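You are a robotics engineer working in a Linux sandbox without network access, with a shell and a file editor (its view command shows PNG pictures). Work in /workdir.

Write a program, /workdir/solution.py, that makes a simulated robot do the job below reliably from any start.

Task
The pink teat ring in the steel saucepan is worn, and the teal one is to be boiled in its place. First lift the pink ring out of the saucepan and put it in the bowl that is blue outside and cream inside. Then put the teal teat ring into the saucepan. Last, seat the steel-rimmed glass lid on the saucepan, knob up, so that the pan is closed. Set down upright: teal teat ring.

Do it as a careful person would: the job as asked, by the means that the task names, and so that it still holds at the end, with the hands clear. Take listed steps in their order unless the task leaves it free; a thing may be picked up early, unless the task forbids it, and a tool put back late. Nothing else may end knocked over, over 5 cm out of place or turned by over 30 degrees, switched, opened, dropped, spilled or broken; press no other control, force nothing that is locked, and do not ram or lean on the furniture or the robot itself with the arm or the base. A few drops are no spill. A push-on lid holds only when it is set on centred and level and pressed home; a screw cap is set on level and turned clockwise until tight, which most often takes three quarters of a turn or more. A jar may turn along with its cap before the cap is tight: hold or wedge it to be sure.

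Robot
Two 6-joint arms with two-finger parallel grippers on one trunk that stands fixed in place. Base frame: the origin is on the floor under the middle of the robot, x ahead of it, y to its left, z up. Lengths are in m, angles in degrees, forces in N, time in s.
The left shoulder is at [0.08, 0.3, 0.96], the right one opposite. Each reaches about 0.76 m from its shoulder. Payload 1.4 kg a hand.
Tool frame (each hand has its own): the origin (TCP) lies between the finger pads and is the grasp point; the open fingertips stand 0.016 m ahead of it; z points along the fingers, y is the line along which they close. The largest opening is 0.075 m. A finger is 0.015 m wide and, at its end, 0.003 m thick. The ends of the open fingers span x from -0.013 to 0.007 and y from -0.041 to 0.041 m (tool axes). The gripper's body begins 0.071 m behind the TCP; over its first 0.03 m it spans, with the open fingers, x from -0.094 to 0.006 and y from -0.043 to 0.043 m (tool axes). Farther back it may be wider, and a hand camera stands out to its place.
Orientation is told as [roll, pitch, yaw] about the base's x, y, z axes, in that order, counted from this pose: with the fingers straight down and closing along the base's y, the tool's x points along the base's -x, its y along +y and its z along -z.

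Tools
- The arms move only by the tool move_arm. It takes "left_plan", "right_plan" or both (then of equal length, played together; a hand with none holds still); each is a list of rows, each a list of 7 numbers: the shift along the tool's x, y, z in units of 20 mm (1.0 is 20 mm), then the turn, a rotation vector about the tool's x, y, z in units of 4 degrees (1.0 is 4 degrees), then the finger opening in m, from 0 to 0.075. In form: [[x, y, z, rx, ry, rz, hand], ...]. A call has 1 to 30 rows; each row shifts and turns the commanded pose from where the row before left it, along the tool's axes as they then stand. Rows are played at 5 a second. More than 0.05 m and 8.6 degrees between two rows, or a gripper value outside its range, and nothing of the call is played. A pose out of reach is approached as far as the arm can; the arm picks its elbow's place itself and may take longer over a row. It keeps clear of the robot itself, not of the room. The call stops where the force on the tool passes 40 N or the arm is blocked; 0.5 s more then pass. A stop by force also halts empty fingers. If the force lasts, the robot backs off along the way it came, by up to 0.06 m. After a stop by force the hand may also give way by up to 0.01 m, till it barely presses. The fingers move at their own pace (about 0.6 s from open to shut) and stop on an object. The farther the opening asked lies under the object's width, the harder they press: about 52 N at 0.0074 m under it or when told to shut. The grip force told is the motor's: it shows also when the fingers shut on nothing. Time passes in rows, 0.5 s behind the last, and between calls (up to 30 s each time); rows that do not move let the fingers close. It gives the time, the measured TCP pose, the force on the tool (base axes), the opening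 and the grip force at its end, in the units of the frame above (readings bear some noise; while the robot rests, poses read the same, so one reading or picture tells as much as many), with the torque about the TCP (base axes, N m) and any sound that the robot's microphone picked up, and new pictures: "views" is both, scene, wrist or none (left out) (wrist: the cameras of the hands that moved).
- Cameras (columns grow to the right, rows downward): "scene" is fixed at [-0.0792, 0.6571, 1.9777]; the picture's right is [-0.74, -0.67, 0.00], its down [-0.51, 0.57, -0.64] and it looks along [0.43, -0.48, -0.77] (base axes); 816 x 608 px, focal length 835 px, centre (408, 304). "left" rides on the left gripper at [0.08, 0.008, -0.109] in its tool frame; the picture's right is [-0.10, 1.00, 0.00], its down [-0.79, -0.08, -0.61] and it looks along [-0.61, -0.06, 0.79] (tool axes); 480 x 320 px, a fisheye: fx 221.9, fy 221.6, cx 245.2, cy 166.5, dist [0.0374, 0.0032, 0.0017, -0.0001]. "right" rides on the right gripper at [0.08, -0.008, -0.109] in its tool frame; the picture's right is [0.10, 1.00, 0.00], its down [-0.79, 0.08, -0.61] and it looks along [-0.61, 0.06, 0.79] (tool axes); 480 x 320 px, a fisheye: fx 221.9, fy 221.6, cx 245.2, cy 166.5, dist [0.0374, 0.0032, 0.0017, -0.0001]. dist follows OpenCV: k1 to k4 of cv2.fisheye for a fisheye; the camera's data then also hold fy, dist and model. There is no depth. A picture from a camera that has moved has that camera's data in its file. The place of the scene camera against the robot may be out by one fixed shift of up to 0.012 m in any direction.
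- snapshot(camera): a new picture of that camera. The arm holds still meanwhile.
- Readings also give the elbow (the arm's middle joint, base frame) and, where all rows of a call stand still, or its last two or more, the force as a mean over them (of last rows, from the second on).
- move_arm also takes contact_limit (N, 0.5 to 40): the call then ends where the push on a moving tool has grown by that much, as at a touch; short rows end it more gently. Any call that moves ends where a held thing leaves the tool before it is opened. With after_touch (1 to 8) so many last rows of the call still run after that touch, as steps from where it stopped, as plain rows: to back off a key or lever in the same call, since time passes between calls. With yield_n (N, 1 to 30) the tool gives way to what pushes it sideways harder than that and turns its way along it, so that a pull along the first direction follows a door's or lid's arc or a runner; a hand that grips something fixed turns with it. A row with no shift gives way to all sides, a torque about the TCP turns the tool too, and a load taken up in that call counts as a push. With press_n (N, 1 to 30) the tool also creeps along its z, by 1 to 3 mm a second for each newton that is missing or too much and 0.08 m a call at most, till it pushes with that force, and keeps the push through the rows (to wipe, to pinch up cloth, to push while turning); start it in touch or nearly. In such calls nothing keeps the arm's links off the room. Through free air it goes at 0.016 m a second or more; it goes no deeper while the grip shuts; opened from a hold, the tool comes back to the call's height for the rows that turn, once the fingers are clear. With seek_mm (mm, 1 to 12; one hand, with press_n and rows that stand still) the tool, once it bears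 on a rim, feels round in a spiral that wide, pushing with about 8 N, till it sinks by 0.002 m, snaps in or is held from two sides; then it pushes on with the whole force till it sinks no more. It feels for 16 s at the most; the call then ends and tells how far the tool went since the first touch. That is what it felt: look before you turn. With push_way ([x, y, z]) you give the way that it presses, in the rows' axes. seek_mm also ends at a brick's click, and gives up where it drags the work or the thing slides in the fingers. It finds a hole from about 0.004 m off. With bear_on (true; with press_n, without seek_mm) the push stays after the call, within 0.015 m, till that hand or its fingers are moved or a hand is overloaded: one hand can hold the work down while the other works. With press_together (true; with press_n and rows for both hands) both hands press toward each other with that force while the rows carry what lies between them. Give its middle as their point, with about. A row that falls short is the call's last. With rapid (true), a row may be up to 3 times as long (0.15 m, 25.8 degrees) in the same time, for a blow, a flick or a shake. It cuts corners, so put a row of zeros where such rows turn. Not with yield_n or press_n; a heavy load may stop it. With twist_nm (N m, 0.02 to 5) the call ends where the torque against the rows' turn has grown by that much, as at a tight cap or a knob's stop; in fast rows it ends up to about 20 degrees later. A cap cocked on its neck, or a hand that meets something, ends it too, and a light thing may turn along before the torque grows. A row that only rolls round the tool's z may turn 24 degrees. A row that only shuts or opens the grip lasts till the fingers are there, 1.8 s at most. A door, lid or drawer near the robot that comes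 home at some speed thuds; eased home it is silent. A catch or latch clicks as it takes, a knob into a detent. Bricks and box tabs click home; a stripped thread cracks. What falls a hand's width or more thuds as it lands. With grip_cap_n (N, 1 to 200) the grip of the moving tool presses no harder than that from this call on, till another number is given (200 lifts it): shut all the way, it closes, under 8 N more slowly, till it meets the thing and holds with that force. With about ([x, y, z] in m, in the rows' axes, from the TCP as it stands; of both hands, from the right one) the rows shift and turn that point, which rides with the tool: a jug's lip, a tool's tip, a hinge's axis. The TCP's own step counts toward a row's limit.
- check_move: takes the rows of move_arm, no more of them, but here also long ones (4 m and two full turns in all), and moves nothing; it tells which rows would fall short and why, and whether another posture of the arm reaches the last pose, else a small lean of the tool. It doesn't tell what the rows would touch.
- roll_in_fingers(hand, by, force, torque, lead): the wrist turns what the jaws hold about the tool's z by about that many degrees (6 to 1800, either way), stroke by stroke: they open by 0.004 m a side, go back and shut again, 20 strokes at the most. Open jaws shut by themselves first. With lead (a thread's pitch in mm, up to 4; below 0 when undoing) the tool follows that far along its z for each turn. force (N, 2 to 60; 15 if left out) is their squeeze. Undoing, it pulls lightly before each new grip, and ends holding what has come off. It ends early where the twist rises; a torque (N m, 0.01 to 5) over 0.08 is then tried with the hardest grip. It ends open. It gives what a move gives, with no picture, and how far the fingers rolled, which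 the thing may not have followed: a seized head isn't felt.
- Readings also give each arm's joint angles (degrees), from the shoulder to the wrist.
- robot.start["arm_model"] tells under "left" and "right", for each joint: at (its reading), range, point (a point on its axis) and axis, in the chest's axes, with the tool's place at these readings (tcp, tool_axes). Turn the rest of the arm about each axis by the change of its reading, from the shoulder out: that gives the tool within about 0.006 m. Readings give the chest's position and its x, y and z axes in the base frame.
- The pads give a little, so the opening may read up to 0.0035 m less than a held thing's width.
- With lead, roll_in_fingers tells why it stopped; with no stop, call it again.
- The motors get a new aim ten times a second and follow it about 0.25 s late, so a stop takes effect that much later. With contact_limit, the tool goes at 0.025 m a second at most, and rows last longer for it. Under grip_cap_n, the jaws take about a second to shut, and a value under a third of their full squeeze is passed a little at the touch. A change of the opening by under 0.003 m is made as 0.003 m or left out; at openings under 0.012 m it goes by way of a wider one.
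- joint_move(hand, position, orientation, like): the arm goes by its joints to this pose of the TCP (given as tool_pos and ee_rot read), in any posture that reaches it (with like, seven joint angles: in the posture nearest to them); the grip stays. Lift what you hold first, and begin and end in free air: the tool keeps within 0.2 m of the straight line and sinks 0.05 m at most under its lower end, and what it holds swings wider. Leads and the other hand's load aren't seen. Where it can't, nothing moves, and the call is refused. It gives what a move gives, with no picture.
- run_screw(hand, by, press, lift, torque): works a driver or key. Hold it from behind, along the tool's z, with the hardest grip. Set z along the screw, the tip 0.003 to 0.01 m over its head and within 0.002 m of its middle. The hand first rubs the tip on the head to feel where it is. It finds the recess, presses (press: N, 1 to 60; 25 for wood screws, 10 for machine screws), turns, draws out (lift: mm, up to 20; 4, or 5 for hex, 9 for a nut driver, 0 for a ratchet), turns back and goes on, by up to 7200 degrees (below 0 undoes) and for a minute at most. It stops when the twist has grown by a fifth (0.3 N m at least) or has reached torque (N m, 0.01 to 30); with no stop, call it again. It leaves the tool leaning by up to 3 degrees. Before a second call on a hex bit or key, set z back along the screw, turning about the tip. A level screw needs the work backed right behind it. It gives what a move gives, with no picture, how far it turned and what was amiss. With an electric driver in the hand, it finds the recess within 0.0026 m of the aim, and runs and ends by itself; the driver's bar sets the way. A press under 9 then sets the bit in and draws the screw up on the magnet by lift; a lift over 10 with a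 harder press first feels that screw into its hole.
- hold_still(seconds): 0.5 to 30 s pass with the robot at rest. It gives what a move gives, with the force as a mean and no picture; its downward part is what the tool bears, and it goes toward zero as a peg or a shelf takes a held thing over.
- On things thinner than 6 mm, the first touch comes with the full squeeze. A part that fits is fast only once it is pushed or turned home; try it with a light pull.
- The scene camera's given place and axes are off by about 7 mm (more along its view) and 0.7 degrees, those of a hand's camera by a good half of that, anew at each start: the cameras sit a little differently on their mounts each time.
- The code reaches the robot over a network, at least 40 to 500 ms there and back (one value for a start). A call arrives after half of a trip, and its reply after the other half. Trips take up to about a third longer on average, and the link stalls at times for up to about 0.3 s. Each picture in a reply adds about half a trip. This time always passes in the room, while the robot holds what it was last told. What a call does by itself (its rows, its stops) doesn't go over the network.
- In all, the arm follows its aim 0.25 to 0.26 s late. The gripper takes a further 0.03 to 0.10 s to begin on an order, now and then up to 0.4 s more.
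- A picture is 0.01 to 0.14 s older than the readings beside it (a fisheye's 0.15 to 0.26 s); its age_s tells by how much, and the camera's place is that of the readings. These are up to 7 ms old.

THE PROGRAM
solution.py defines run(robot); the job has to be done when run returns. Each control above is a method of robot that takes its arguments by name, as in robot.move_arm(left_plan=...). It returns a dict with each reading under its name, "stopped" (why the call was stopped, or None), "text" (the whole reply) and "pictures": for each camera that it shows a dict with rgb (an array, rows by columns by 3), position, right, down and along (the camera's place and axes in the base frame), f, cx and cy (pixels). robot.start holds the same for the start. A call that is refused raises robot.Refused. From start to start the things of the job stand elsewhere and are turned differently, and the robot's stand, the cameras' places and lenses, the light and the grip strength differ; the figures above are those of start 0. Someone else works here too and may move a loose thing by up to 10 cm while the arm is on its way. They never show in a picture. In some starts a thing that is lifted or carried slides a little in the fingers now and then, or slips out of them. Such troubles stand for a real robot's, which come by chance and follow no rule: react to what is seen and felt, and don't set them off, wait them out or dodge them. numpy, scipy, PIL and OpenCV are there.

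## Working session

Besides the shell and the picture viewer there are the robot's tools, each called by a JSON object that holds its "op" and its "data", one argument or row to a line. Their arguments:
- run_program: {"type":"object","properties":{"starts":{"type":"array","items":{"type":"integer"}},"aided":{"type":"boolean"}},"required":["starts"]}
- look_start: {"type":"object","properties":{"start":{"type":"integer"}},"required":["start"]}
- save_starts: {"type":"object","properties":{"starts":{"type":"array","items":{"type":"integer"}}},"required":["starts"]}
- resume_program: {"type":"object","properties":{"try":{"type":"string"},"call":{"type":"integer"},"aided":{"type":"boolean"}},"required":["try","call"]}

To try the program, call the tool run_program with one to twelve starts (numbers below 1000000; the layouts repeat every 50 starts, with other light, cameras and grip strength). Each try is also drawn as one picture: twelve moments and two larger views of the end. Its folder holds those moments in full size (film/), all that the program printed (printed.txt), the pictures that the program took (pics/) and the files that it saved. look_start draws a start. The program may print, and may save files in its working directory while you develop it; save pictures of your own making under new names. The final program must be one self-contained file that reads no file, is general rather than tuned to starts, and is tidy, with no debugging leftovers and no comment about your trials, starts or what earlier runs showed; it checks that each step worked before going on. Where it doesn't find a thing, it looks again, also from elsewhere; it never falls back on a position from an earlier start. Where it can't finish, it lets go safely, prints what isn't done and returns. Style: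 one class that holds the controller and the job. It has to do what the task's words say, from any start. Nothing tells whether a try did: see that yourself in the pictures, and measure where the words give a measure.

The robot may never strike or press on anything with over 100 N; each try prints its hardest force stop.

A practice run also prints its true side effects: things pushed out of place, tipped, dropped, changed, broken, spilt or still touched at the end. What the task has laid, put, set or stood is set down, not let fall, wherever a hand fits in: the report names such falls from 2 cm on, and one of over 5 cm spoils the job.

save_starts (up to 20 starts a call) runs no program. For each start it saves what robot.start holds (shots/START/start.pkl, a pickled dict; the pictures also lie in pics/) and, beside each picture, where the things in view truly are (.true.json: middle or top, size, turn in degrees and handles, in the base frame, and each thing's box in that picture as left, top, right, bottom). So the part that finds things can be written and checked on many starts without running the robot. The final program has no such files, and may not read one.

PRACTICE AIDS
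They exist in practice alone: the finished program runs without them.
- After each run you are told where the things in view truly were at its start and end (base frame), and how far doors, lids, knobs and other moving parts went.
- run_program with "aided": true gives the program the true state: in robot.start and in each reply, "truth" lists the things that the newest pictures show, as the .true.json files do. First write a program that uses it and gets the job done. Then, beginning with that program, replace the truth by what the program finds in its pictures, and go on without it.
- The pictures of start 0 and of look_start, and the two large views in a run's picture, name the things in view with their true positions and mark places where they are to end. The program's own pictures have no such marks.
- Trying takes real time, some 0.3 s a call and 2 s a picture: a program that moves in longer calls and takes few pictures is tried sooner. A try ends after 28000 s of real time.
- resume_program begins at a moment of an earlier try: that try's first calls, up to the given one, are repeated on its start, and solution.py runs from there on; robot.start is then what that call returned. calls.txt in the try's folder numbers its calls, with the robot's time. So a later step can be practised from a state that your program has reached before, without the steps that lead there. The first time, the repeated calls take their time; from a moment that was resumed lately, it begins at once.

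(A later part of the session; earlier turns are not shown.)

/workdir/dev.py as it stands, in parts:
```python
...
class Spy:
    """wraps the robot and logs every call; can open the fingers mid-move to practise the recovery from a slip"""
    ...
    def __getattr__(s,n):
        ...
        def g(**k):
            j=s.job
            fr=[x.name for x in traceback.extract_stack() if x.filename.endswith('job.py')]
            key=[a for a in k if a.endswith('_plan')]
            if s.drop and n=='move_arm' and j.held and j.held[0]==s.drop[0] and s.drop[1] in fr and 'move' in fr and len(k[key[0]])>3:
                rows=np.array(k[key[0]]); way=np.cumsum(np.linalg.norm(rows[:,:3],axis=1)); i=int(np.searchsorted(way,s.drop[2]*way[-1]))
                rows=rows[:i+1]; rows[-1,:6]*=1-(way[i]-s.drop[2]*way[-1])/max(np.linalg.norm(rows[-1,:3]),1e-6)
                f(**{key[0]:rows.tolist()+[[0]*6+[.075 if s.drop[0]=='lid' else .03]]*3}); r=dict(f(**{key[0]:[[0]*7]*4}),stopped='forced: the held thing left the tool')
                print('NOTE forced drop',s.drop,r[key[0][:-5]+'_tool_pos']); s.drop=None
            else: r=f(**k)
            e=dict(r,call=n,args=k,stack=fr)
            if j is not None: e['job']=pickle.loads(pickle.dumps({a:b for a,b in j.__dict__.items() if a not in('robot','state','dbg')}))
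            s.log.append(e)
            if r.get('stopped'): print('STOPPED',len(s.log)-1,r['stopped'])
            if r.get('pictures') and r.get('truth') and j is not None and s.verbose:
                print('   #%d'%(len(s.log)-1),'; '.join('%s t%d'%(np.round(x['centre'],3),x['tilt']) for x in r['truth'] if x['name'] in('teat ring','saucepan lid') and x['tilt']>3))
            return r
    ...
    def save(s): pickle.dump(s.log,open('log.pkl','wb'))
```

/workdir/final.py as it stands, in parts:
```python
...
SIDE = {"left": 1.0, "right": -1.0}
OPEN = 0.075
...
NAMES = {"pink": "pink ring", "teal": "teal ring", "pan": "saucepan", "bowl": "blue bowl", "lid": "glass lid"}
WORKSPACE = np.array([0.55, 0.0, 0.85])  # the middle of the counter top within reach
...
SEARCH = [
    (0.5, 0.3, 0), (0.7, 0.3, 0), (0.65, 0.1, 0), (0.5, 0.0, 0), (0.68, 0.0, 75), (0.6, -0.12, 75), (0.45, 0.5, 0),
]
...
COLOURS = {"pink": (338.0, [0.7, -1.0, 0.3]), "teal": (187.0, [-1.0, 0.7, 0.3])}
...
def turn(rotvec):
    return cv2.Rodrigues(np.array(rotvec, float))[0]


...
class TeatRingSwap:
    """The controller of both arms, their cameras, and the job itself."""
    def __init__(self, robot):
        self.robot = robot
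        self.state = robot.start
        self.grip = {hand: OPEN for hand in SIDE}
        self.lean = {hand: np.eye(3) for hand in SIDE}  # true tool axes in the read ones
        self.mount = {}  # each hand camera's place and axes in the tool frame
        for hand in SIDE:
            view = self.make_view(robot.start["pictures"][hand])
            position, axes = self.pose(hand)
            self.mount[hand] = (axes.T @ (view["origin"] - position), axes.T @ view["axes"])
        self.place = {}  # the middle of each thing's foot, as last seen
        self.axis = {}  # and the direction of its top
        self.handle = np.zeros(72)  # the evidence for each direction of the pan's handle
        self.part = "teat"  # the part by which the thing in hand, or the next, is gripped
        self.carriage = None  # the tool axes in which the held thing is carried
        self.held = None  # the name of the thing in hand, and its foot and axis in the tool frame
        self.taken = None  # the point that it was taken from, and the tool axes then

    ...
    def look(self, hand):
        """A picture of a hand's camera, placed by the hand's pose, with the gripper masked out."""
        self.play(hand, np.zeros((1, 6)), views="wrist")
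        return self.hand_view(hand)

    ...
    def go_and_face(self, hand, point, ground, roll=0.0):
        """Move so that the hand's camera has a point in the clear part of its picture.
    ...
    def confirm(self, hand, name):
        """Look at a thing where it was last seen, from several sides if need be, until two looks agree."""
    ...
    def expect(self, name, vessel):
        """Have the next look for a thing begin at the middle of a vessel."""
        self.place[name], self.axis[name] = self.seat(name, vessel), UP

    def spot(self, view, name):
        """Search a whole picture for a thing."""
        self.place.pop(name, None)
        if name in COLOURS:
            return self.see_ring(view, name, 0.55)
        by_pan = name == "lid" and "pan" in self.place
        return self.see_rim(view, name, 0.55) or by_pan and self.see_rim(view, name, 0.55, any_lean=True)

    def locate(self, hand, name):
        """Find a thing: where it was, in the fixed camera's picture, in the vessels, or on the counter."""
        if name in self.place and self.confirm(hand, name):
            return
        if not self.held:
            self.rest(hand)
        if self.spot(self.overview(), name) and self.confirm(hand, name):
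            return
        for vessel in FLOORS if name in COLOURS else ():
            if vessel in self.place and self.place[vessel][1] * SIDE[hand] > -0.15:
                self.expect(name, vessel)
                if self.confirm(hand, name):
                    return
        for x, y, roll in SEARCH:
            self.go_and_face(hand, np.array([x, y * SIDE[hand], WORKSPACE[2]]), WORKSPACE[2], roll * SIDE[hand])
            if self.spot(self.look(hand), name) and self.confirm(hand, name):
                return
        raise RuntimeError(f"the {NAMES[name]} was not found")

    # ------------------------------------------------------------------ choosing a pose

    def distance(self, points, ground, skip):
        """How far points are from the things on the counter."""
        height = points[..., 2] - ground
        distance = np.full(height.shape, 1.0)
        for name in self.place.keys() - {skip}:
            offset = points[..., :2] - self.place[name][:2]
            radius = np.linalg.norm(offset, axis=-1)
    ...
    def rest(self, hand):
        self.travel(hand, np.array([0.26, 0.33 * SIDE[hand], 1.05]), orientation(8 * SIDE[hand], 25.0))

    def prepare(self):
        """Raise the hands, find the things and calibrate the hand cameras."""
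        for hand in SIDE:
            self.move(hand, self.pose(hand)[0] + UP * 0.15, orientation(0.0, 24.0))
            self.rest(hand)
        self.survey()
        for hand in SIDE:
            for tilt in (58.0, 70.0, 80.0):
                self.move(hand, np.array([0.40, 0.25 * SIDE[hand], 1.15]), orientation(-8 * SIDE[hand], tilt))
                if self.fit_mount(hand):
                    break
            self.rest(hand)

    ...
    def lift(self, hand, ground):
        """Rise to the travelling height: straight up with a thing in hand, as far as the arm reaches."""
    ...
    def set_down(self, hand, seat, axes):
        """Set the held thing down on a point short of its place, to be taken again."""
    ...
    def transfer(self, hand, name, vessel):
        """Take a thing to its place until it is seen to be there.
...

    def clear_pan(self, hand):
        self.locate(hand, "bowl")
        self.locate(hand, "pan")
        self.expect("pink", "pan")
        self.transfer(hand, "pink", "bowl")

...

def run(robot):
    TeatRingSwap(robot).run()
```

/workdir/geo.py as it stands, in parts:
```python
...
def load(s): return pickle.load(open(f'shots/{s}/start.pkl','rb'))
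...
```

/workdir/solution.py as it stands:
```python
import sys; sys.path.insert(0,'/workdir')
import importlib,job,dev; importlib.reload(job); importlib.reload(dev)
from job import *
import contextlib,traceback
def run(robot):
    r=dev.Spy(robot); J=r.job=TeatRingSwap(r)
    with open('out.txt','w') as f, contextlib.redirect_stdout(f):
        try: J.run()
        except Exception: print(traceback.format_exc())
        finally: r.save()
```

```bash
cd /workdir && python - <<'E'
s=open('final.py').read()
def rep(a,b,n=1):
    global s
    assert s.count(a)==n,(a,s.count(a))
    s=s.replace(a,b)
a=s.index('    def locate(self, hand, name):'); b=s.index('    # ------------------------------------------------------------------ choosing a pose')
s=s[:a]+'''    def search(self, hand, name):
        """Look for a thing where it was, in the fixed camera's picture, in the vessels and on the counter."""
        if name in self.place and self.confirm(hand, name):
            return True
        if not self.held:
            self.rest(hand)
        if self.spot(self.overview(), name) and self.confirm(hand, name):
            return True
        for vessel in FLOORS if name in COLOURS else ():
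            if vessel in self.place and self.place[vessel][1] * SIDE[hand] > -0.15:
                self.expect(name, vessel)
                if self.confirm(hand, name):
                    return True
        for x, y, roll in SEARCH:
            self.go_and_face(hand, np.array([x, y * SIDE[hand], WORKSPACE[2]]), WORKSPACE[2], roll * SIDE[hand])
            if self.spot(self.look(hand), name) and self.confirm(hand, name):
                return True
        self.place.pop(name, None)
        return False

    def locate(self, hand, name):
        if not self.search(hand, name):
            raise RuntimeError(f"the {NAMES[name]} was not found")

    def side_of(self, name):
        return "left" if self.place[name][1] > 0 else "right"

'''+s[b:]
a=s.index('    def clear_pan(self, hand):'); b=s.index('def run(robot):')
s=s[:a]+'''    def clear_pan(self):
        hand = self.hand_for("bowl", searchers=("right", "left"))
        self.locate(hand, "bowl")
        self.locate(hand, "pan")
        self.expect("pink", "pan")
        self.transfer(hand, "pink", "bowl")

    def fill_pan(self):
        hand = self.hand_for("teal", searchers=("left", "right"))
        self.locate(hand, "pan")
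        if "lid" not in self.place or self.side_of("lid") == hand:  # the hand may have to pass over it
            self.search(hand, "lid")
        self.transfer(hand, "teal", "pan")

    def close_pan(self):
        last = self.working
        hand = self.hand_for("lid", searchers=("left", "right"))
        if hand != last:  # each arm has its own errors, and so its own idea of where the pan is
            self.locate(hand, "pan")
        self.transfer(hand, "lid", "pan")

    def run(self):
        steps = {
            "put the pink ring into the bowl": self.clear_pan,
            "stand the teal ring in the saucepan": self.fill_pan,
            "seat the lid on the saucepan": self.close_pan,
        }
        undone = list(steps)
        try:
            self.prepare()
            for words, step in steps.items():
                step()
                undone.remove(words)
        except Exception as trouble:  # whatever it is, the hand still has to let go and draw back
            print(f"Stopped: {trouble}. Not done: {'; '.join(undone)}.")
        with contextlib.suppress(self.robot.Refused):
            if self.held:
                self.set_down(self.working, *self.taken)
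            self.work_with(None)


'''+s[b:]
rep('''    def prepare(self):
''','''    def work_with(self, hand):
        """Change over to a hand, or to none; the one that has been working draws back."""
        if self.working not in (hand, None):
            self.lift(self.working, WORKSPACE[2])
            self.rest(self.working)
        self.working = hand

    def hand_for(self, name, searchers):
        """Change over to the hand on a thing's side. If it has not been seen, the hands search in turn."""
        for hand in searchers:
            if name not in self.place:
                self.work_with(hand)
                self.search(hand, name)
        if name not in self.place:
            raise RuntimeError(f"the {NAMES[name]} was not found")
        self.work_with(self.side_of(name))
        return self.working

    def prepare(self):
''')
rep('''        self.grip = {hand: OPEN for hand in SIDE}
''','''        self.working = None  # the hand that is out over the counter
        self.grip = {hand: OPEN for hand in SIDE}
''')
open('final.py','w').write(s)
E
cat > wrapper.py <<'E'
import sys; sys.path.insert(0,'/workdir')
import importlib,final,dev,os,json; importlib.reload(final); importlib.reload(dev)
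import contextlib,traceback
def run(robot):
    r=dev.Spy(robot); J=r.job=final.TeatRingSwap(r)
    n=os.getcwd().split('start')[-1].split('_')[0].split('/')[0]
    blind=json.load(open('/workdir/blind.json')).get(n)
    if blind:   # practice: the fixed camera does not show these things
        import numpy as np
        ov=final.TeatRingSwap.overview
        class K(final.TeatRingSwap):
            def overview(s):
                v=ov(s); v['fixed']=True; return v
            def see_rim(s,v,name,*a,**k): return False if v.get('fixed') and name in blind else super().see_rim(v,name,*a,**k)
            def see_ring(s,v,name,*a,**k): return False if v.get('fixed') and name in blind else super().see_ring(v,name,*a,**k)
        J=r.job=K(r)
    with open('out.txt','w') as f, contextlib.redirect_stdout(f):
        try: J.run()
        except Exception: print(traceback.format_exc())
        finally: r.save()
E
echo '{"706":["bowl"],"713":["teal"],"725":["lid"],"740":["bowl","pan","lid","teal"]}' > blind.json
sed -i "s/x.filename.endswith('job.py')/x.filename.endswith(('job.py','final.py'))/" dev.py; cp wrapper.py solution.py; awk 'length>120{print FILENAME": "FNR": "length}' final.py
```

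```text
(no output)
```

{"op": "run_program", "data": {
  "starts": [706,713,725,740],
  "aided": true
}}

```text
start 706: the simulator could not run this start; take another

start 713: the program ran to its end; ended at 272 s after 136 calls; force stops 0; side effects: none; picture: runs/033_start713/film.png
truly, at the start (base frame, m): teat ring middle [0.55, 0.03, 0.881], turned -90.0 degrees; cereal bowl middle [0.541, -0.344, 0.884], turned -93.0 degrees; teat ring middle [0.782, 0.23, 0.876], turned -57.0 degrees; saucepan middle [0.633, 0.03, 0.899], turned 0.0 degrees; saucepan lid middle [0.548, 0.348, 0.879], turned 71.0 degrees; top drawer middle [0.599, 0.197, 0.706], slid to 0.0 (shut 0.0, open 0.38); kitchen scale tare button middle [0.682, -0.379, 0.869], slid to -0.0 (shut 0.0, open 0.002); kitchen scale middle [0.765, -0.32, 0.859], turned -87.0 degrees; teat cover middle [0.687, 0.583, 0.875], turned -90.0 degrees; pan cupboard left door middle [0.419, -0.286, 0.454], turned to 0.0 degrees (shut 0.0, open 100.0)
truly, at the end (base frame, m): teat ring middle [0.541, -0.347, 0.884], turned -130.0 degrees; cereal bowl middle [0.541, -0.344, 0.884], turned -93.0 degrees; teat ring middle [0.551, 0.029, 0.881], turned -68.0 degrees; saucepan middle [0.633, 0.03, 0.899], turned 0.0 degrees; saucepan lid middle [0.551, 0.03, 0.965], turned 38.0 degrees
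truly, parts that move: top drawer slides from 0 (shut) to 380 (open) mm: 0 at the start, 0 to 0 on the way, 0 at the end; kitchen scale tare button slides from 0 (shut) to 2 (open) mm: -0 at the start, -0 to -0 on the way, -0 at the end; pan cupboard left door turns from 0 (shut) to 100 (open) degrees: 0 at the start, 0 to 0 on the way, 0 at the end; microwave door turns from 0 (shut) to 100 (open) degrees: 0 at the start, 0 to 0 on the way, 0 at the end; kettle switch turns from 0 (shut) to 14 (open) degrees: 0 at the start, 0 to 0 on the way, 0 at the end; kettle lid turns from 0 (shut) to 85 (open) degrees: -0 at the start, -0 to -0 on the way, -0 at the end

start 725: the program ran to its end; ended at 193 s after 114 calls; force stops 0; side effects: none; picture: runs/033_start725/film.png
truly, at the start (base frame, m): teat ring middle [0.5, -0.07, 0.881], turned -90.0 degrees; cereal bowl middle [0.497, -0.323, 0.884], turned -88.0 degrees; teat ring middle [0.691, 0.079, 0.876], turned 70.0 degrees; saucepan middle [0.583, -0.07, 0.899], turned 0.0 degrees; saucepan lid middle [0.424, 0.257, 0.879], turned -121.0 degrees; top drawer middle [0.549, 0.097, 0.706], slid to 0.0 (shut 0.0, open 0.38); kitchen scale tare button middle [0.632, -0.479, 0.869], slid to -0.0 (shut 0.0, open 0.002); teat cover middle [0.637, 0.483, 0.875], turned -90.0 degrees; kitchen scale middle [0.715, -0.42, 0.859], turned -87.0 degrees; pan cupboard left door middle [0.369, -0.386, 0.454], turned to 0.0 degrees (shut 0.0, open 100.0)
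truly, at the end (base frame, m): teat ring middle [0.498, -0.324, 0.884], turned -121.0 degrees; cereal bowl middle [0.497, -0.323, 0.884], turned -88.0 degrees; teat ring middle [0.498, -0.067, 0.881], turned 50.0 degrees; saucepan middle [0.583, -0.07, 0.899], turned 0.0 degrees; saucepan lid middle [0.5, -0.071, 0.965], turned -154.0 degrees; kitchen scale tare button middle [0.632, -0.479, 0.869], slid to -0.0 (shut 0.0, open 0.002); teat cover middle [0.637, 0.483, 0.875], turned -90.0 degrees
truly, parts that move: top drawer slides from 0 (shut) to 380 (open) mm: 0 at the start, 0 to 0 on the way, 0 at the end; kitchen scale tare button slides from 0 (shut) to 2 (open) mm: -0 at the start, -0 to -0 on the way, -0 at the end; pan cupboard left door turns from 0 (shut) to 100 (open) degrees: 0 at the start, 0 to 0 on the way, 0 at the end; kettle switch turns from 0 (shut) to 14 (open) degrees: 0 at the start, 0 to 0 on the way, 0 at the end

start 740: the program ran to its end; ended at 233 s after 148 calls; force stops 0; side effects: none; picture: runs/033_start740/film.png
truly, at the start (base frame, m): teat ring middle [0.6, 0.03, 0.881], turned -90.0 degrees; cereal bowl middle [0.569, -0.283, 0.884], turned 120.0 degrees; teat ring middle [0.715, 0.294, 0.876], turned 40.0 degrees; saucepan middle [0.683, 0.03, 0.899], turned 0.0 degrees; saucepan lid middle [0.501, 0.348, 0.879], turned 171.0 degrees; top drawer middle [0.649, 0.197, 0.706], slid to 0.0 (shut 0.0, open 0.38); kitchen scale tare button middle [0.732, -0.379, 0.869], slid to -0.0 (shut 0.0, open 0.002); kitchen scale middle [0.815, -0.32, 0.859], turned -87.0 degrees; pan cupboard left door middle [0.469, -0.286, 0.454], turned to 0.0 degrees (shut 0.0, open 100.0); teat cover middle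 [0.737, 0.583, 0.875], turned -90.0 degrees
truly, at the end (base frame, m): teat ring middle [0.574, -0.284, 0.884], turned -121.0 degrees; cereal bowl middle [0.569, -0.283, 0.884], turned 120.0 degrees; teat ring middle [0.598, 0.03, 0.881], turned 12.0 degrees; saucepan middle [0.683, 0.03, 0.899], turned 0.0 degrees; saucepan lid middle [0.599, 0.031, 0.965], turned 138.0 degrees
truly, parts that move: top drawer slides from 0 (shut) to 380 (open) mm: 0 at the start, 0 to 0 on the way, 0 at the end; kitchen scale tare button slides from 0 (shut) to 2 (open) mm: -0 at the start, -0 to -0 on the way, -0 at the end; pan cupboard left door turns from 0 (shut) to 100 (open) degrees: 0 at the start, 0 to 0 on the way, 0 at the end; microwave door turns from 0 (shut) to 100 (open) degrees: 0 at the start, 0 to 0 on the way, 0 at the end; kettle switch turns from 0 (shut) to 14 (open) degrees: 0 at the start, 0 to 0 on the way, 0 at the end; kettle lid turns from 0 (shut) to 85 (open) degrees: -0 at the start, -0 to -0 on the way, -0 at the end; middle drawer slides from 0 (shut) to 380 (open) mm: 0 at the start, 0 to 0 on the way, 0 at the end
```

```bash
cd /workdir && head runs/033_*/out.txt
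```

```text
==> runs/033_start713/out.txt <==

==> runs/033_start725/out.txt <==

==> runs/033_start740/out.txt <==
```

```bash
cd /workdir && wc -l final.py && sed -n 1,420p final.py
```

```text
1175 final.py
"""Swap the pink teat ring in the saucepan for the teal one, then close the pan.

The arms' readings are only good to about a centimetre, so every grasp and every
set-down is steered by the camera of the hand that does it.
"""
import contextlib

import cv2
import numpy as np
from scipy.optimize import least_squares
from scipy.spatial.transform import Rotation

UP = np.array([0.0, 0.0, 1.0])
LEVEL = np.array([1.0, 1.0, 0.0])
FINGERS_DOWN = np.diag([-1.0, 1.0, -1.0])
SIDE = {"left": 1.0, "right": -1.0}
OPEN = 0.075

# The arm: its upright first axis (for the left side), link lengths and the wrist in tool axes.
SHOULDER, SHOULDER_OFFSET = np.array([0.06, 0.3, 0.96]), 0.02
UPPER_ARM, FOREARM, WRIST_LINK, FOREARM_KINK = 0.264, 0.2523, 0.074, np.radians(13.8)
WRIST = np.array([-0.044, 0.0, -0.166])

# A finger's outline as its camera sees it; y counts from the pad.
FINGER_EDGES = np.array([
    [[-0.051, 0.002, -0.0365], [-0.009, 0.0, 0.011]],
    [[0.006, 0.0024, 0.016], [0.006, 0.0075, -0.012]],
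    [[0.006, 0.0075, -0.012], [0.006, 0.0249, -0.054]],
])
FINGER_CORNERS = np.array([
    [0.007, 0.0, 0.017], [-0.009, 0.0, 0.015], [0.007, 0.003, 0.017], [0.007, 0.027, -0.056],
    [0.007, 0.029, -0.072], [0.007, 0.0, -0.072], [-0.075, 0.0, -0.065],
])

# The hand as balls: x, y, z, radius, and a weight that lets the fingertips go nearer to things.
FINGER_BALLS = np.array([
    [-0.001, 0.001, 0.013, 0.003, 4], [0.003, 0.0, -0.010, 0.006, 1],
    [0.0, 0.008, -0.033, 0.009, 1], [-0.002, 0.018, -0.058, 0.012, 1],
])
HAND_BALLS = np.array([
    *[[x, y, -0.085, 0.016, 1] for x in (-0.008, -0.08) for y in (-0.033, 0.033)],
    *np.linspace([0.087, 0.008, -0.118, 0.015, 1], [0.01, 0.008, -0.122, 0.012, 1], 5),
    *[[-0.044, 0.0, z, 0.04, 1] for z in (-0.13, -0.18, -0.24)],
])

NAMES = {"pink": "pink ring", "teal": "teal ring", "pan": "saucepan", "bowl": "blue bowl", "lid": "glass lid"}
WORKSPACE = np.array([0.55, 0.0, 0.85])  # the middle of the counter top within reach
# Where the left hand looks for a lost thing: x, y and the hand's roll. The right hand mirrors it.
SEARCH = [
    (0.5, 0.3, 0), (0.7, 0.3, 0), (0.65, 0.1, 0), (0.5, 0.0, 0), (0.68, 0.0, 75), (0.6, -0.12, 75), (0.45, 0.5, 0),
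]
# Round edges of each thing: radius, height over its foot, and +1 where the inside is brighter.
RIMS = {
    "bowl": [(0.075, 0.0677, 1)],
    "pan": [(0.0895, 0.0927, 1)],
    "lid": [(0.0905, 0.010, 1), (0.0793, 0.010, -1)],
}
# A teat ring's convex parts as circles (radius, height): flange, collar, dome and tip of the teat.
RING_PARTS = [
    [(0.023, 0.0), (0.023, 0.005)],
    [(0.0205, 0.005), (0.0205, 0.0175), (0.019, 0.020)],
    [(0.0123, 0.020), (0.012, 0.028), (0.007, 0.036)],
    [(0.0055, 0.036), (0.006, 0.047), (0.002, 0.052)],
]
# Two more that may or may not show its colour: its hollow, and its mirror image in the counter.
RING_DOUBTS = [[(0.0185, 0.0)], [(0.023, 0.0), (0.0205, -0.02)]]
RING_LYING = np.radians(117.0)  # how far from upright a fallen ring comes to rest
FLOORS = {"pan": 0.005, "bowl": 0.008}  # the height of each vessel's floor
FEET = {"pan": 0.084, "bowl": 0.05}  # and the radius of its foot
LID_SEAT = 0.086  # of the seated lid's foot over the pan's
# How a lid may lie on the pan or lean on it: its lean, how many directions to try, and its height.
LID_LEANS = [(0, 1, 0.09), (13, 7, 0.085), (26, 12, 0.06), (39, 16, 0.055), (52, 20, 0.07)]
PAN_HANDLE = np.linspace([0.1, 0.08], [0.245, 0.09], 10)  # radius and height along its middle
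# What the hand has to keep clear of: hoops of inner radius, outer radius and height.
HOOPS = {
    "pan": [(0.082, 0.090, 0.093), (0.0, 0.085, 0.005)],
    "bowl": [(0.067, 0.075, 0.068), (0.05, 0.07, 0.035), (0.035, 0.06, 0.016), (0.0, 0.05, 0.008)],
    "lid": [(0.0, 0.091, 0.013), (0.0, 0.07, 0.023), (0.0, 0.045, 0.031), (0.0, 0.02, 0.058)],
    "pink": [(0.0, 0.023, 0.052)],
    "teal": [(0.0, 0.023, 0.052)],
}
# Where a thing can be gripped: the height over its foot, the opening that goes round it there,
# and the least and greatest gap of fingers that have shut on that very part.
GRIPS = {
    "teat": (0.049, 0.045, 0.007, 0.0116),
    "dome": (0.028, 0.04, 0.017, 0.028),
    "collar": (0.007, 0.062, 0.036, 0.049),
    "knob": (0.048, OPEN, 0.036, 0.044),
}
BITE = np.array([0.0, 0.0, 0.007])  # where the gripped point is to lie in the tool frame
TRAVEL_HEIGHT = 0.185
# The way down to a thing, as heights and how far back the hand is there. It ends in a forward
# sweep, so that no joint turns round in its play on the last stretch.
DESCENT = ([0.0, 0.07, 0.14], [0.0, 0.05, 0.065])
SELF_RIGHTING = 40.0  # a ring let go at up to this lean, in degrees, falls onto its foot
ATTEMPTS = 11  # at moving one thing
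IMPOSSIBLE = 1e4  # the cost of a pose that is out of reach or has no room
# A collar's colour: its hue in degrees, and the mix of red, green and blue that shows it best.
COLOURS = {"pink": (338.0, [0.7, -1.0, 0.3]), "teal": (187.0, [-1.0, 0.7, 0.3])}
SHADES = (0.23, 0.05)  # how faint that colour may be: first without reflections, then with deep shadow


def unit(v):
    return v / (np.linalg.norm(v, axis=-1, keepdims=True) + 1e-12)


def turn(rotvec):
    return cv2.Rodrigues(np.array(rotvec, float))[0]


def swing(a, b):
    """The smallest rotation that takes direction a to direction b."""
    normal = np.cross(a, b)
    if np.linalg.norm(normal) < 1e-6:
        normal = np.cross(a, [0.6, 0.8, 0.0])
    return turn(unit(normal) * np.radians(angle(a, b)))


def angle(a, b):
    return np.degrees(np.arccos(np.clip((a * b).sum(-1), -1.0, 1.0)))


def circle(count):
    a = np.linspace(0.0, 2 * np.pi, count, endpoint=False)
    return np.stack([np.cos(a), np.sin(a), 0 * a], -1)


def grid(*ranges):
    """Every combination of the values in these ranges, one row for each range."""
    return np.array(np.meshgrid(*ranges, indexing="ij"), float).reshape(len(ranges), -1)


def orientation(heading, tilt, roll=0.0):
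    """Tool axes for fingers tilted forward from straight down, all in degrees."""
    angles = np.stack(np.broadcast_arrays(heading, -tilt, -roll), -1)
    turns = Rotation.from_euler("ZYZ", angles.reshape(-1, 3), degrees=True).as_matrix()
    return turns.reshape(angles.shape + (3,)) @ FINGERS_DOWN


def dip(name, axis):
    """How far the lowest point of a leaning ring or lid lies under the middle of its foot."""
    radius, height = np.array([(0.08, 0.0)] if name == "lid" else sum(RING_PARTS, [])).T
    return (np.linalg.norm(axis[..., :2], axis=-1, keepdims=True) * radius - axis[..., 2:] * height).max(-1)


def leaning(tilt, count):
    """Directions all round that lean from upright by an angle in radians."""
    return circle(count) * np.sin(tilt) + UP * np.cos(tilt)


def project(view, points):
    local = (points - view["origin"]) @ view["axes"]
    if view["dist"] is None:
        scale = 1.0 / np.maximum(local[..., 2], 1e-3)
    else:
        radius = np.hypot(local[..., 0], local[..., 1]) + 1e-9
        theta = np.minimum(np.arctan2(radius, local[..., 2]), 1.6)
        scale = theta * np.polyval([*view["dist"][::-1], 1.0], theta ** 2) / radius
    return local[..., :2] * scale[..., None] * view["focal"] + view["centre"]


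def rays(view):
    """The direction in which each pixel looks."""
    flat = (np.dstack(np.indices(view["grey"].shape)[::-1]) - view["centre"]) / view["focal"]
    theta = bent = np.linalg.norm(flat, axis=-1, keepdims=True)
    if view["dist"] is None:
        theta = np.arctan(bent)
    else:
        for _ in range(4):
            theta = bent / np.polyval([*view["dist"][::-1], 1.0], theta ** 2)
    return np.dstack([unit(flat) * np.sin(theta), np.cos(theta)]) @ view["axes"].T


def sample(image, pixels, border=cv2.BORDER_REPLICATE):
    table = pixels.astype(np.float32).reshape(len(pixels), -1, 2)
    return cv2.remap(image, table, None, cv2.INTER_LINEAR, borderMode=border).reshape(pixels.shape[:-1])


def blur(image, sigma):
    return cv2.GaussianBlur(image.astype(np.float32), (0, 0), sigma)


def squared(v):
    """A field of plane vectors squared as complex numbers, so that opposite ones become equal."""
    return np.array([v[0] ** 2 - v[1] ** 2, 2 * v[0] * v[1]])


def square(size):
    return np.ones((size, size), np.uint8)


class TeatRingSwap:
    """The controller of both arms, their cameras, and the job itself."""

    def __init__(self, robot):
        self.robot = robot
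        self.state = robot.start
        self.working = None  # the hand that is out over the counter
        self.grip = {hand: OPEN for hand in SIDE}
        self.lean = {hand: np.eye(3) for hand in SIDE}  # true tool axes in the read ones
        self.mount = {}  # each hand camera's place and axes in the tool frame
        for hand in SIDE:
            view = self.make_view(robot.start["pictures"][hand])
            position, axes = self.pose(hand)
            self.mount[hand] = (axes.T @ (view["origin"] - position), axes.T @ view["axes"])
        self.place = {}  # the middle of each thing's foot, as last seen
        self.axis = {}  # and the direction of its top
        self.handle = np.zeros(72)  # the evidence for each direction of the pan's handle
        self.part = "teat"  # the part by which the thing in hand, or the next, is gripped
        self.carriage = None  # the tool axes in which the held thing is carried
        self.held = None  # the name of the thing in hand, and its foot and axis in the tool frame
        self.taken = None  # the point that it was taken from, and the tool axes then

    # ------------------------------------------------------------------ motion

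    def read_axes(self, hand):
        return Rotation.from_euler("xyz", self.state[hand + "_ee_rot"], degrees=True).as_matrix() @ FINGERS_DOWN

    def pose(self, hand):
        return np.array(self.state[hand + "_tool_pos"]), self.read_axes(hand) @ self.lean[hand]

    def play(self, hand, steps, **options):
        rows = [[*map(float, step), self.grip[hand]] for step in steps]
        self.state = self.robot.move_arm(**{hand + "_plan": rows}, **options)
        if self.held and "left the tool" in str(self.state["stopped"]):
            # The thing may only have slid: the fingers tell once they have come to rest.
            still = {hand + "_plan": [[0.0] * 6 + [self.grip[hand]]] * 3}
            self.state = dict(self.robot.move_arm(**still, **options), stopped=self.state["stopped"])
        if self.held and self.state[hand + "_finger_gap"] < 0.003:
            print(f"The {NAMES[self.held[0]]} is not in the fingers any more.")
            self.place.pop(self.held[0])
            self.held = None

    def move(self, hand, position, axes=None, pace=0.03):
        """Go in a straight line from the measured pose, easing in and out."""
        start, start_axes = self.pose(hand)
        axes = start_axes if axes is None else axes
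        shift = position - start
        read = self.read_axes(hand)
        twist = Rotation.from_matrix(read.T @ axes @ self.lean[hand].T).as_rotvec()
        count = max(np.linalg.norm(shift) / pace, np.degrees(np.linalg.norm(twist)) / 5.0)
        marks = (1 - np.cos(np.linspace(0.0, np.pi, int(count) + 2))) / 2
        steps = [np.r_[(read @ turn(twist * a)).T @ shift / 0.02, np.degrees(twist) / 4] * (b - a)
                 for a, b in zip(marks, marks[1:])]
        for first in range(0, len(steps), 30):
            self.play(hand, steps[first:first + 30])
            if self.state["stopped"]:
                return False
        reached, reached_axes = self.pose(hand)
        return np.linalg.norm(reached - position) < 0.035 and np.abs(reached_axes - axes).max() < 0.2

    def travel(self, hand, position, axes):
        """Go to a pose above the things, by way of a drawn-in pose if the straight way is out of reach."""
        start, start_axes = self.pose(hand)
        way = np.linspace(0.1, 0.9, 9)[:, None]
        twist = Rotation.from_matrix(start_axes.T @ axes).as_rotvec()
        turns = start_axes @ Rotation.from_rotvec(way * twist).as_matrix()
        if self.spare_reach(hand, start + way * (position - start), turns).min() < 0.002:
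            middle = (start + position) / 2
            outward = (middle - self.shoulder(hand)) * LEVEL
            middle += unit(outward) * np.clip(np.linalg.norm(outward) - 0.08, 0.3, 0.55) - outward
            if not self.move(hand, middle, orientation(self.heading(hand, middle), 40.0)):
                return False
        return self.move(hand, position, axes)

    def nudge(self, hand, shift):
        """Make a small shift from the wrist and never backward: the long links would jump in their play."""
        position, axes = self.pose(hand)
        lever = self.read_axes(hand) @ (UP * WRIST_LINK - WRIST)
        hinge = unit(np.cross(UP, position - lever - self.shoulder(hand)))
        sweep = np.cross(hinge, lever)
        pitch = shift @ sweep / (sweep @ sweep)
        advance = min(shift @ unit(lever), self.spare_reach(hand, position, axes) - 0.006)
        shift = pitch * sweep + hinge * (shift @ hinge) + unit(lever) * advance * (advance > 0.002)
        return self.move(hand, position + shift, turn(hinge * pitch) @ axes)

    def set_grip(self, hand, opening, **options):
        self.grip[hand] = opening
        self.play(hand, np.zeros((3, 6)), **options)

    @staticmethod
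    def shoulder(hand):
        return SHOULDER * [1.0, SIDE[hand], 1.0]

    def heading(self, hand, point):
        outward = point - self.shoulder(hand)
        return np.degrees(np.arctan2(outward[..., 1], outward[..., 0]))

    def spare_reach(self, hand, position, axes):
        """How much farther the arm could stretch at these poses; negative where it cannot take them."""
        axes = axes @ self.lean[hand].T
        x, y, z = np.moveaxis(axes, -1, 0)
        wrist = position + axes @ WRIST - self.shoulder(hand)
        outward = unit(wrist * LEVEL)
        pitch = np.pi - np.arctan2((z * outward).sum(-1), -z[..., 2])
        out = np.linalg.norm(wrist[..., :2], axis=-1) - SHOULDER_OFFSET - WRIST_LINK * np.sin(pitch)
        rise = wrist[..., 2] - WRIST_LINK * np.cos(pitch)
        span = np.hypot(out, rise)
        fold = np.clip((span ** 2 + FOREARM ** 2 - UPPER_ARM ** 2) / (2 * span * FOREARM), -1.0, 1.0)
        bend = pitch - np.arctan2(out, rise) - np.arccos(fold) - FOREARM_KINK
        unrolled = np.cross(np.cross(UP, outward), z)
        roll = np.arctan2((y * unrolled).sum(-1), (x * unrolled).sum(-1))
        in_range = (np.abs(bend) < np.radians(83)) & (np.abs(roll) < np.radians(112))
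        return np.where(in_range, UPPER_ARM + FOREARM - span, -1.0)

    # ------------------------------------------------------------------ pictures

    @staticmethod
    def make_view(picture):
        colour = blur(picture["rgb"], 0.7)
        grey = colour.mean(-1)
        colour /= np.median(colour[grey > 30] / grey[grey > 30, None], axis=0)
        return {
            "colour": colour, "grey": grey, "tone": np.sqrt(grey + 5), "clear": np.ones_like(grey),
            "origin": np.array(picture["position"], float),
            "axes": np.column_stack([picture[key] for key in ("right", "down", "along")]),
            "focal": np.array([picture["f"], picture.get("fy", picture["f"])]),
            "centre": np.array([picture["cx"], picture["cy"]]) - 0.5,
            "dist": picture["dist"] if picture.get("model") == "fisheye" else None,
        }

    def look(self, hand):
        """A picture of a hand's camera, placed by the hand's pose, with the gripper masked out."""
        self.play(hand, np.zeros((1, 6)), views="wrist")
        return self.hand_view(hand)

    def hand_view(self, hand):
        view = self.make_view(self.state["pictures"][hand])
        view["origin"], view["axes"] = self.mount[hand]
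        clear = np.zeros(view["grey"].shape, np.uint8)
        cv2.circle(clear, tuple(view["centre"].astype(int).tolist()), int(1.09 * view["focal"][0]), 1, -1)
        corners = FINGER_CORNERS + [0.0, self.state[hand + "_finger_gap"] / 2, 0.0]
        body = np.linspace([0.007, -0.05, -0.062], [0.007, 0.05, -0.062], 5)
        for part in (corners, corners * [1, -1, 1], np.r_[body, body - [0.03, 0.0, 0.08]]):
            cv2.fillConvexPoly(clear, cv2.convexHull(project(view, part).astype(np.int32)), 0)
        view["clear"] = cv2.erode(clear, square(5), borderValue=0).astype(np.float32)
        position, axes = self.pose(hand)
        view["origin"], view["axes"] = position + axes @ view["origin"], axes @ view["axes"]
        return view

    def overview(self):
        return self.make_view(self.robot.snapshot(camera="scene")["pictures"]["scene"])

    @staticmethod
    def fit_edges(image, clear, outline, spread, windows):
        """Fit the parameters of outline(x) -> (pixels, normals toward the dark side) to an image.

        Returns the parameters, and which points are in view and which lie on an edge.
        """
        x = np.zeros(len(spread))
        for window in windows:
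            pixels, normals = outline(x)
            steps = np.arange(-window - 1, window + 1.01, 0.5)
            profile = sample(image, pixels[:, None] + steps[:, None] * normals[:, None])
            drop, steps = profile[:, :-2] - profile[:, 2:], steps[1:-1]
            left, middle, right = drop[:, :-2], drop[:, 1:-1], drop[:, 2:]
            peaks = middle * ((middle >= left) & (middle > right)) * np.exp(-0.5 * (steps[1:-1] / window) ** 2)
            best = np.arange(len(pixels)), peaks.argmax(1)
            a, b, c = left[best], middle[best], right[best]
            offset = steps[1:-1][best[1]] + 0.25 * (a - c) / np.minimum(a - 2 * b + c, -1e-6)
            found = pixels + offset[:, None] * normals
            seen = sample(clear, pixels, cv2.BORDER_CONSTANT) > 0.9
            good = seen & (peaks[best] > 0.15)

            def misfit(x):
                return np.r_[((outline(x)[0] - found) * normals).sum(1) * good, 0.3 * x / spread]

            x = least_squares(misfit, x, loss="cauchy", f_scale=0.6, x_scale=spread, max_nfev=12).x
        return x, seen, good & (np.abs(misfit(x)[:len(good)]) < 0.8)

    def fit_mount(self, hand):
        """Correct the camera's place on the hand from the dark fingers against a bright wall."""
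        view = self.look(hand)
        tone = view["tone"]
        origin, axes = self.mount[hand]
        edges = FINGER_EDGES + [0.0, self.state[hand + "_finger_gap"] / 2, 0.0]
        edges = np.r_[edges, edges[:, ::-1] * [1, -1, 1]]
        along = np.linspace(0.1, 0.9, 10)[:, None, None]
        points = (edges[:, 0] * (1 - along) + edges[:, 1] * along).reshape(-1, 3)
        ahead = points + 0.01 * np.tile(edges[:, 1] - edges[:, 0], (len(along), 1))

        def outline(x):
            moved = dict(view, origin=origin + x[:3], axes=turn(x[3:]) @ axes)
            pixels = project(moved, points)
            return pixels, unit(project(moved, ahead) - pixels) @ [[0.0, 1.0], [-1.0, 0.0]]

        def contrast(shift):
            pixels, normals = outline(np.r_[shift, 0.0, 0.0, 0.0])
            return np.tanh(sample(tone, pixels - 3 * normals) - sample(tone, pixels + 3 * normals)).sum()

        shifts = grid(range(-5, 6), range(-5, 6), range(-2, 3)).T * [0.0025, 0.0025, 0.005] @ axes.T
        origin = origin + max(shifts, key=contrast)
        x, _, on_edge = self.fit_edges(view["grey"] / 25, np.ones_like(tone), outline,
                                       np.repeat([0.004, 0.006], 3), (6, 4, 2))
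        if on_edge.mean() > 0.75:
            self.mount[hand] = (origin + x[:3], turn(x[3:]) @ axes)
        return on_edge.mean() > 0.75

    def fit_rim(self, view, name, foot, axis, windows=(6, 4, 2, 2)):
        """Refine the pose of a round thing from a near guess: foot, axis and a score of 0 to 1."""
        frame = swing(UP, axis)
        height = RIMS[name][0][1]
        middle = foot + axis * height
        points = np.array([circle(120) * r + UP * (z - height) for r, z, _ in RIMS[name]])
        signs = np.array([sign for _, _, sign in RIMS[name]])[:, None, None]

        def outline(x):
            pixels = project(view, middle + x[:3] + points @ (frame @ turn([x[3], x[4], 0.0])).T)
            normals = unit(np.roll(pixels, -1, 1) - np.roll(pixels, 1, 1)) @ [[0.0, 1.0], [-1.0, 0.0]]
            return pixels.reshape(-1, 2), (normals * signs).reshape(-1, 2)

        spread = np.array([0.02, 0.02, 0.02, 0.08, 0.08])
        x, seen, on_edge = self.fit_edges(view["tone"], view["clear"], outline, spread, windows)
        axis = frame @ turn([x[3], x[4], 0.0]) @ UP
        # A band counts most where both of its edges show: that tells the lid from the bare pan.
        matched = np.sqrt(on_edge.mean() * on_edge.reshape(len(points), -1).all(0).mean())
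        return middle + x[:3] - axis * height, axis, matched / max(seen.mean(), 0.45)

    def find_rim(self, view, name, near, within, axis=UP):
        """Search the picture, flattened onto the plane of the rim, for a round thing: its fits."""
```

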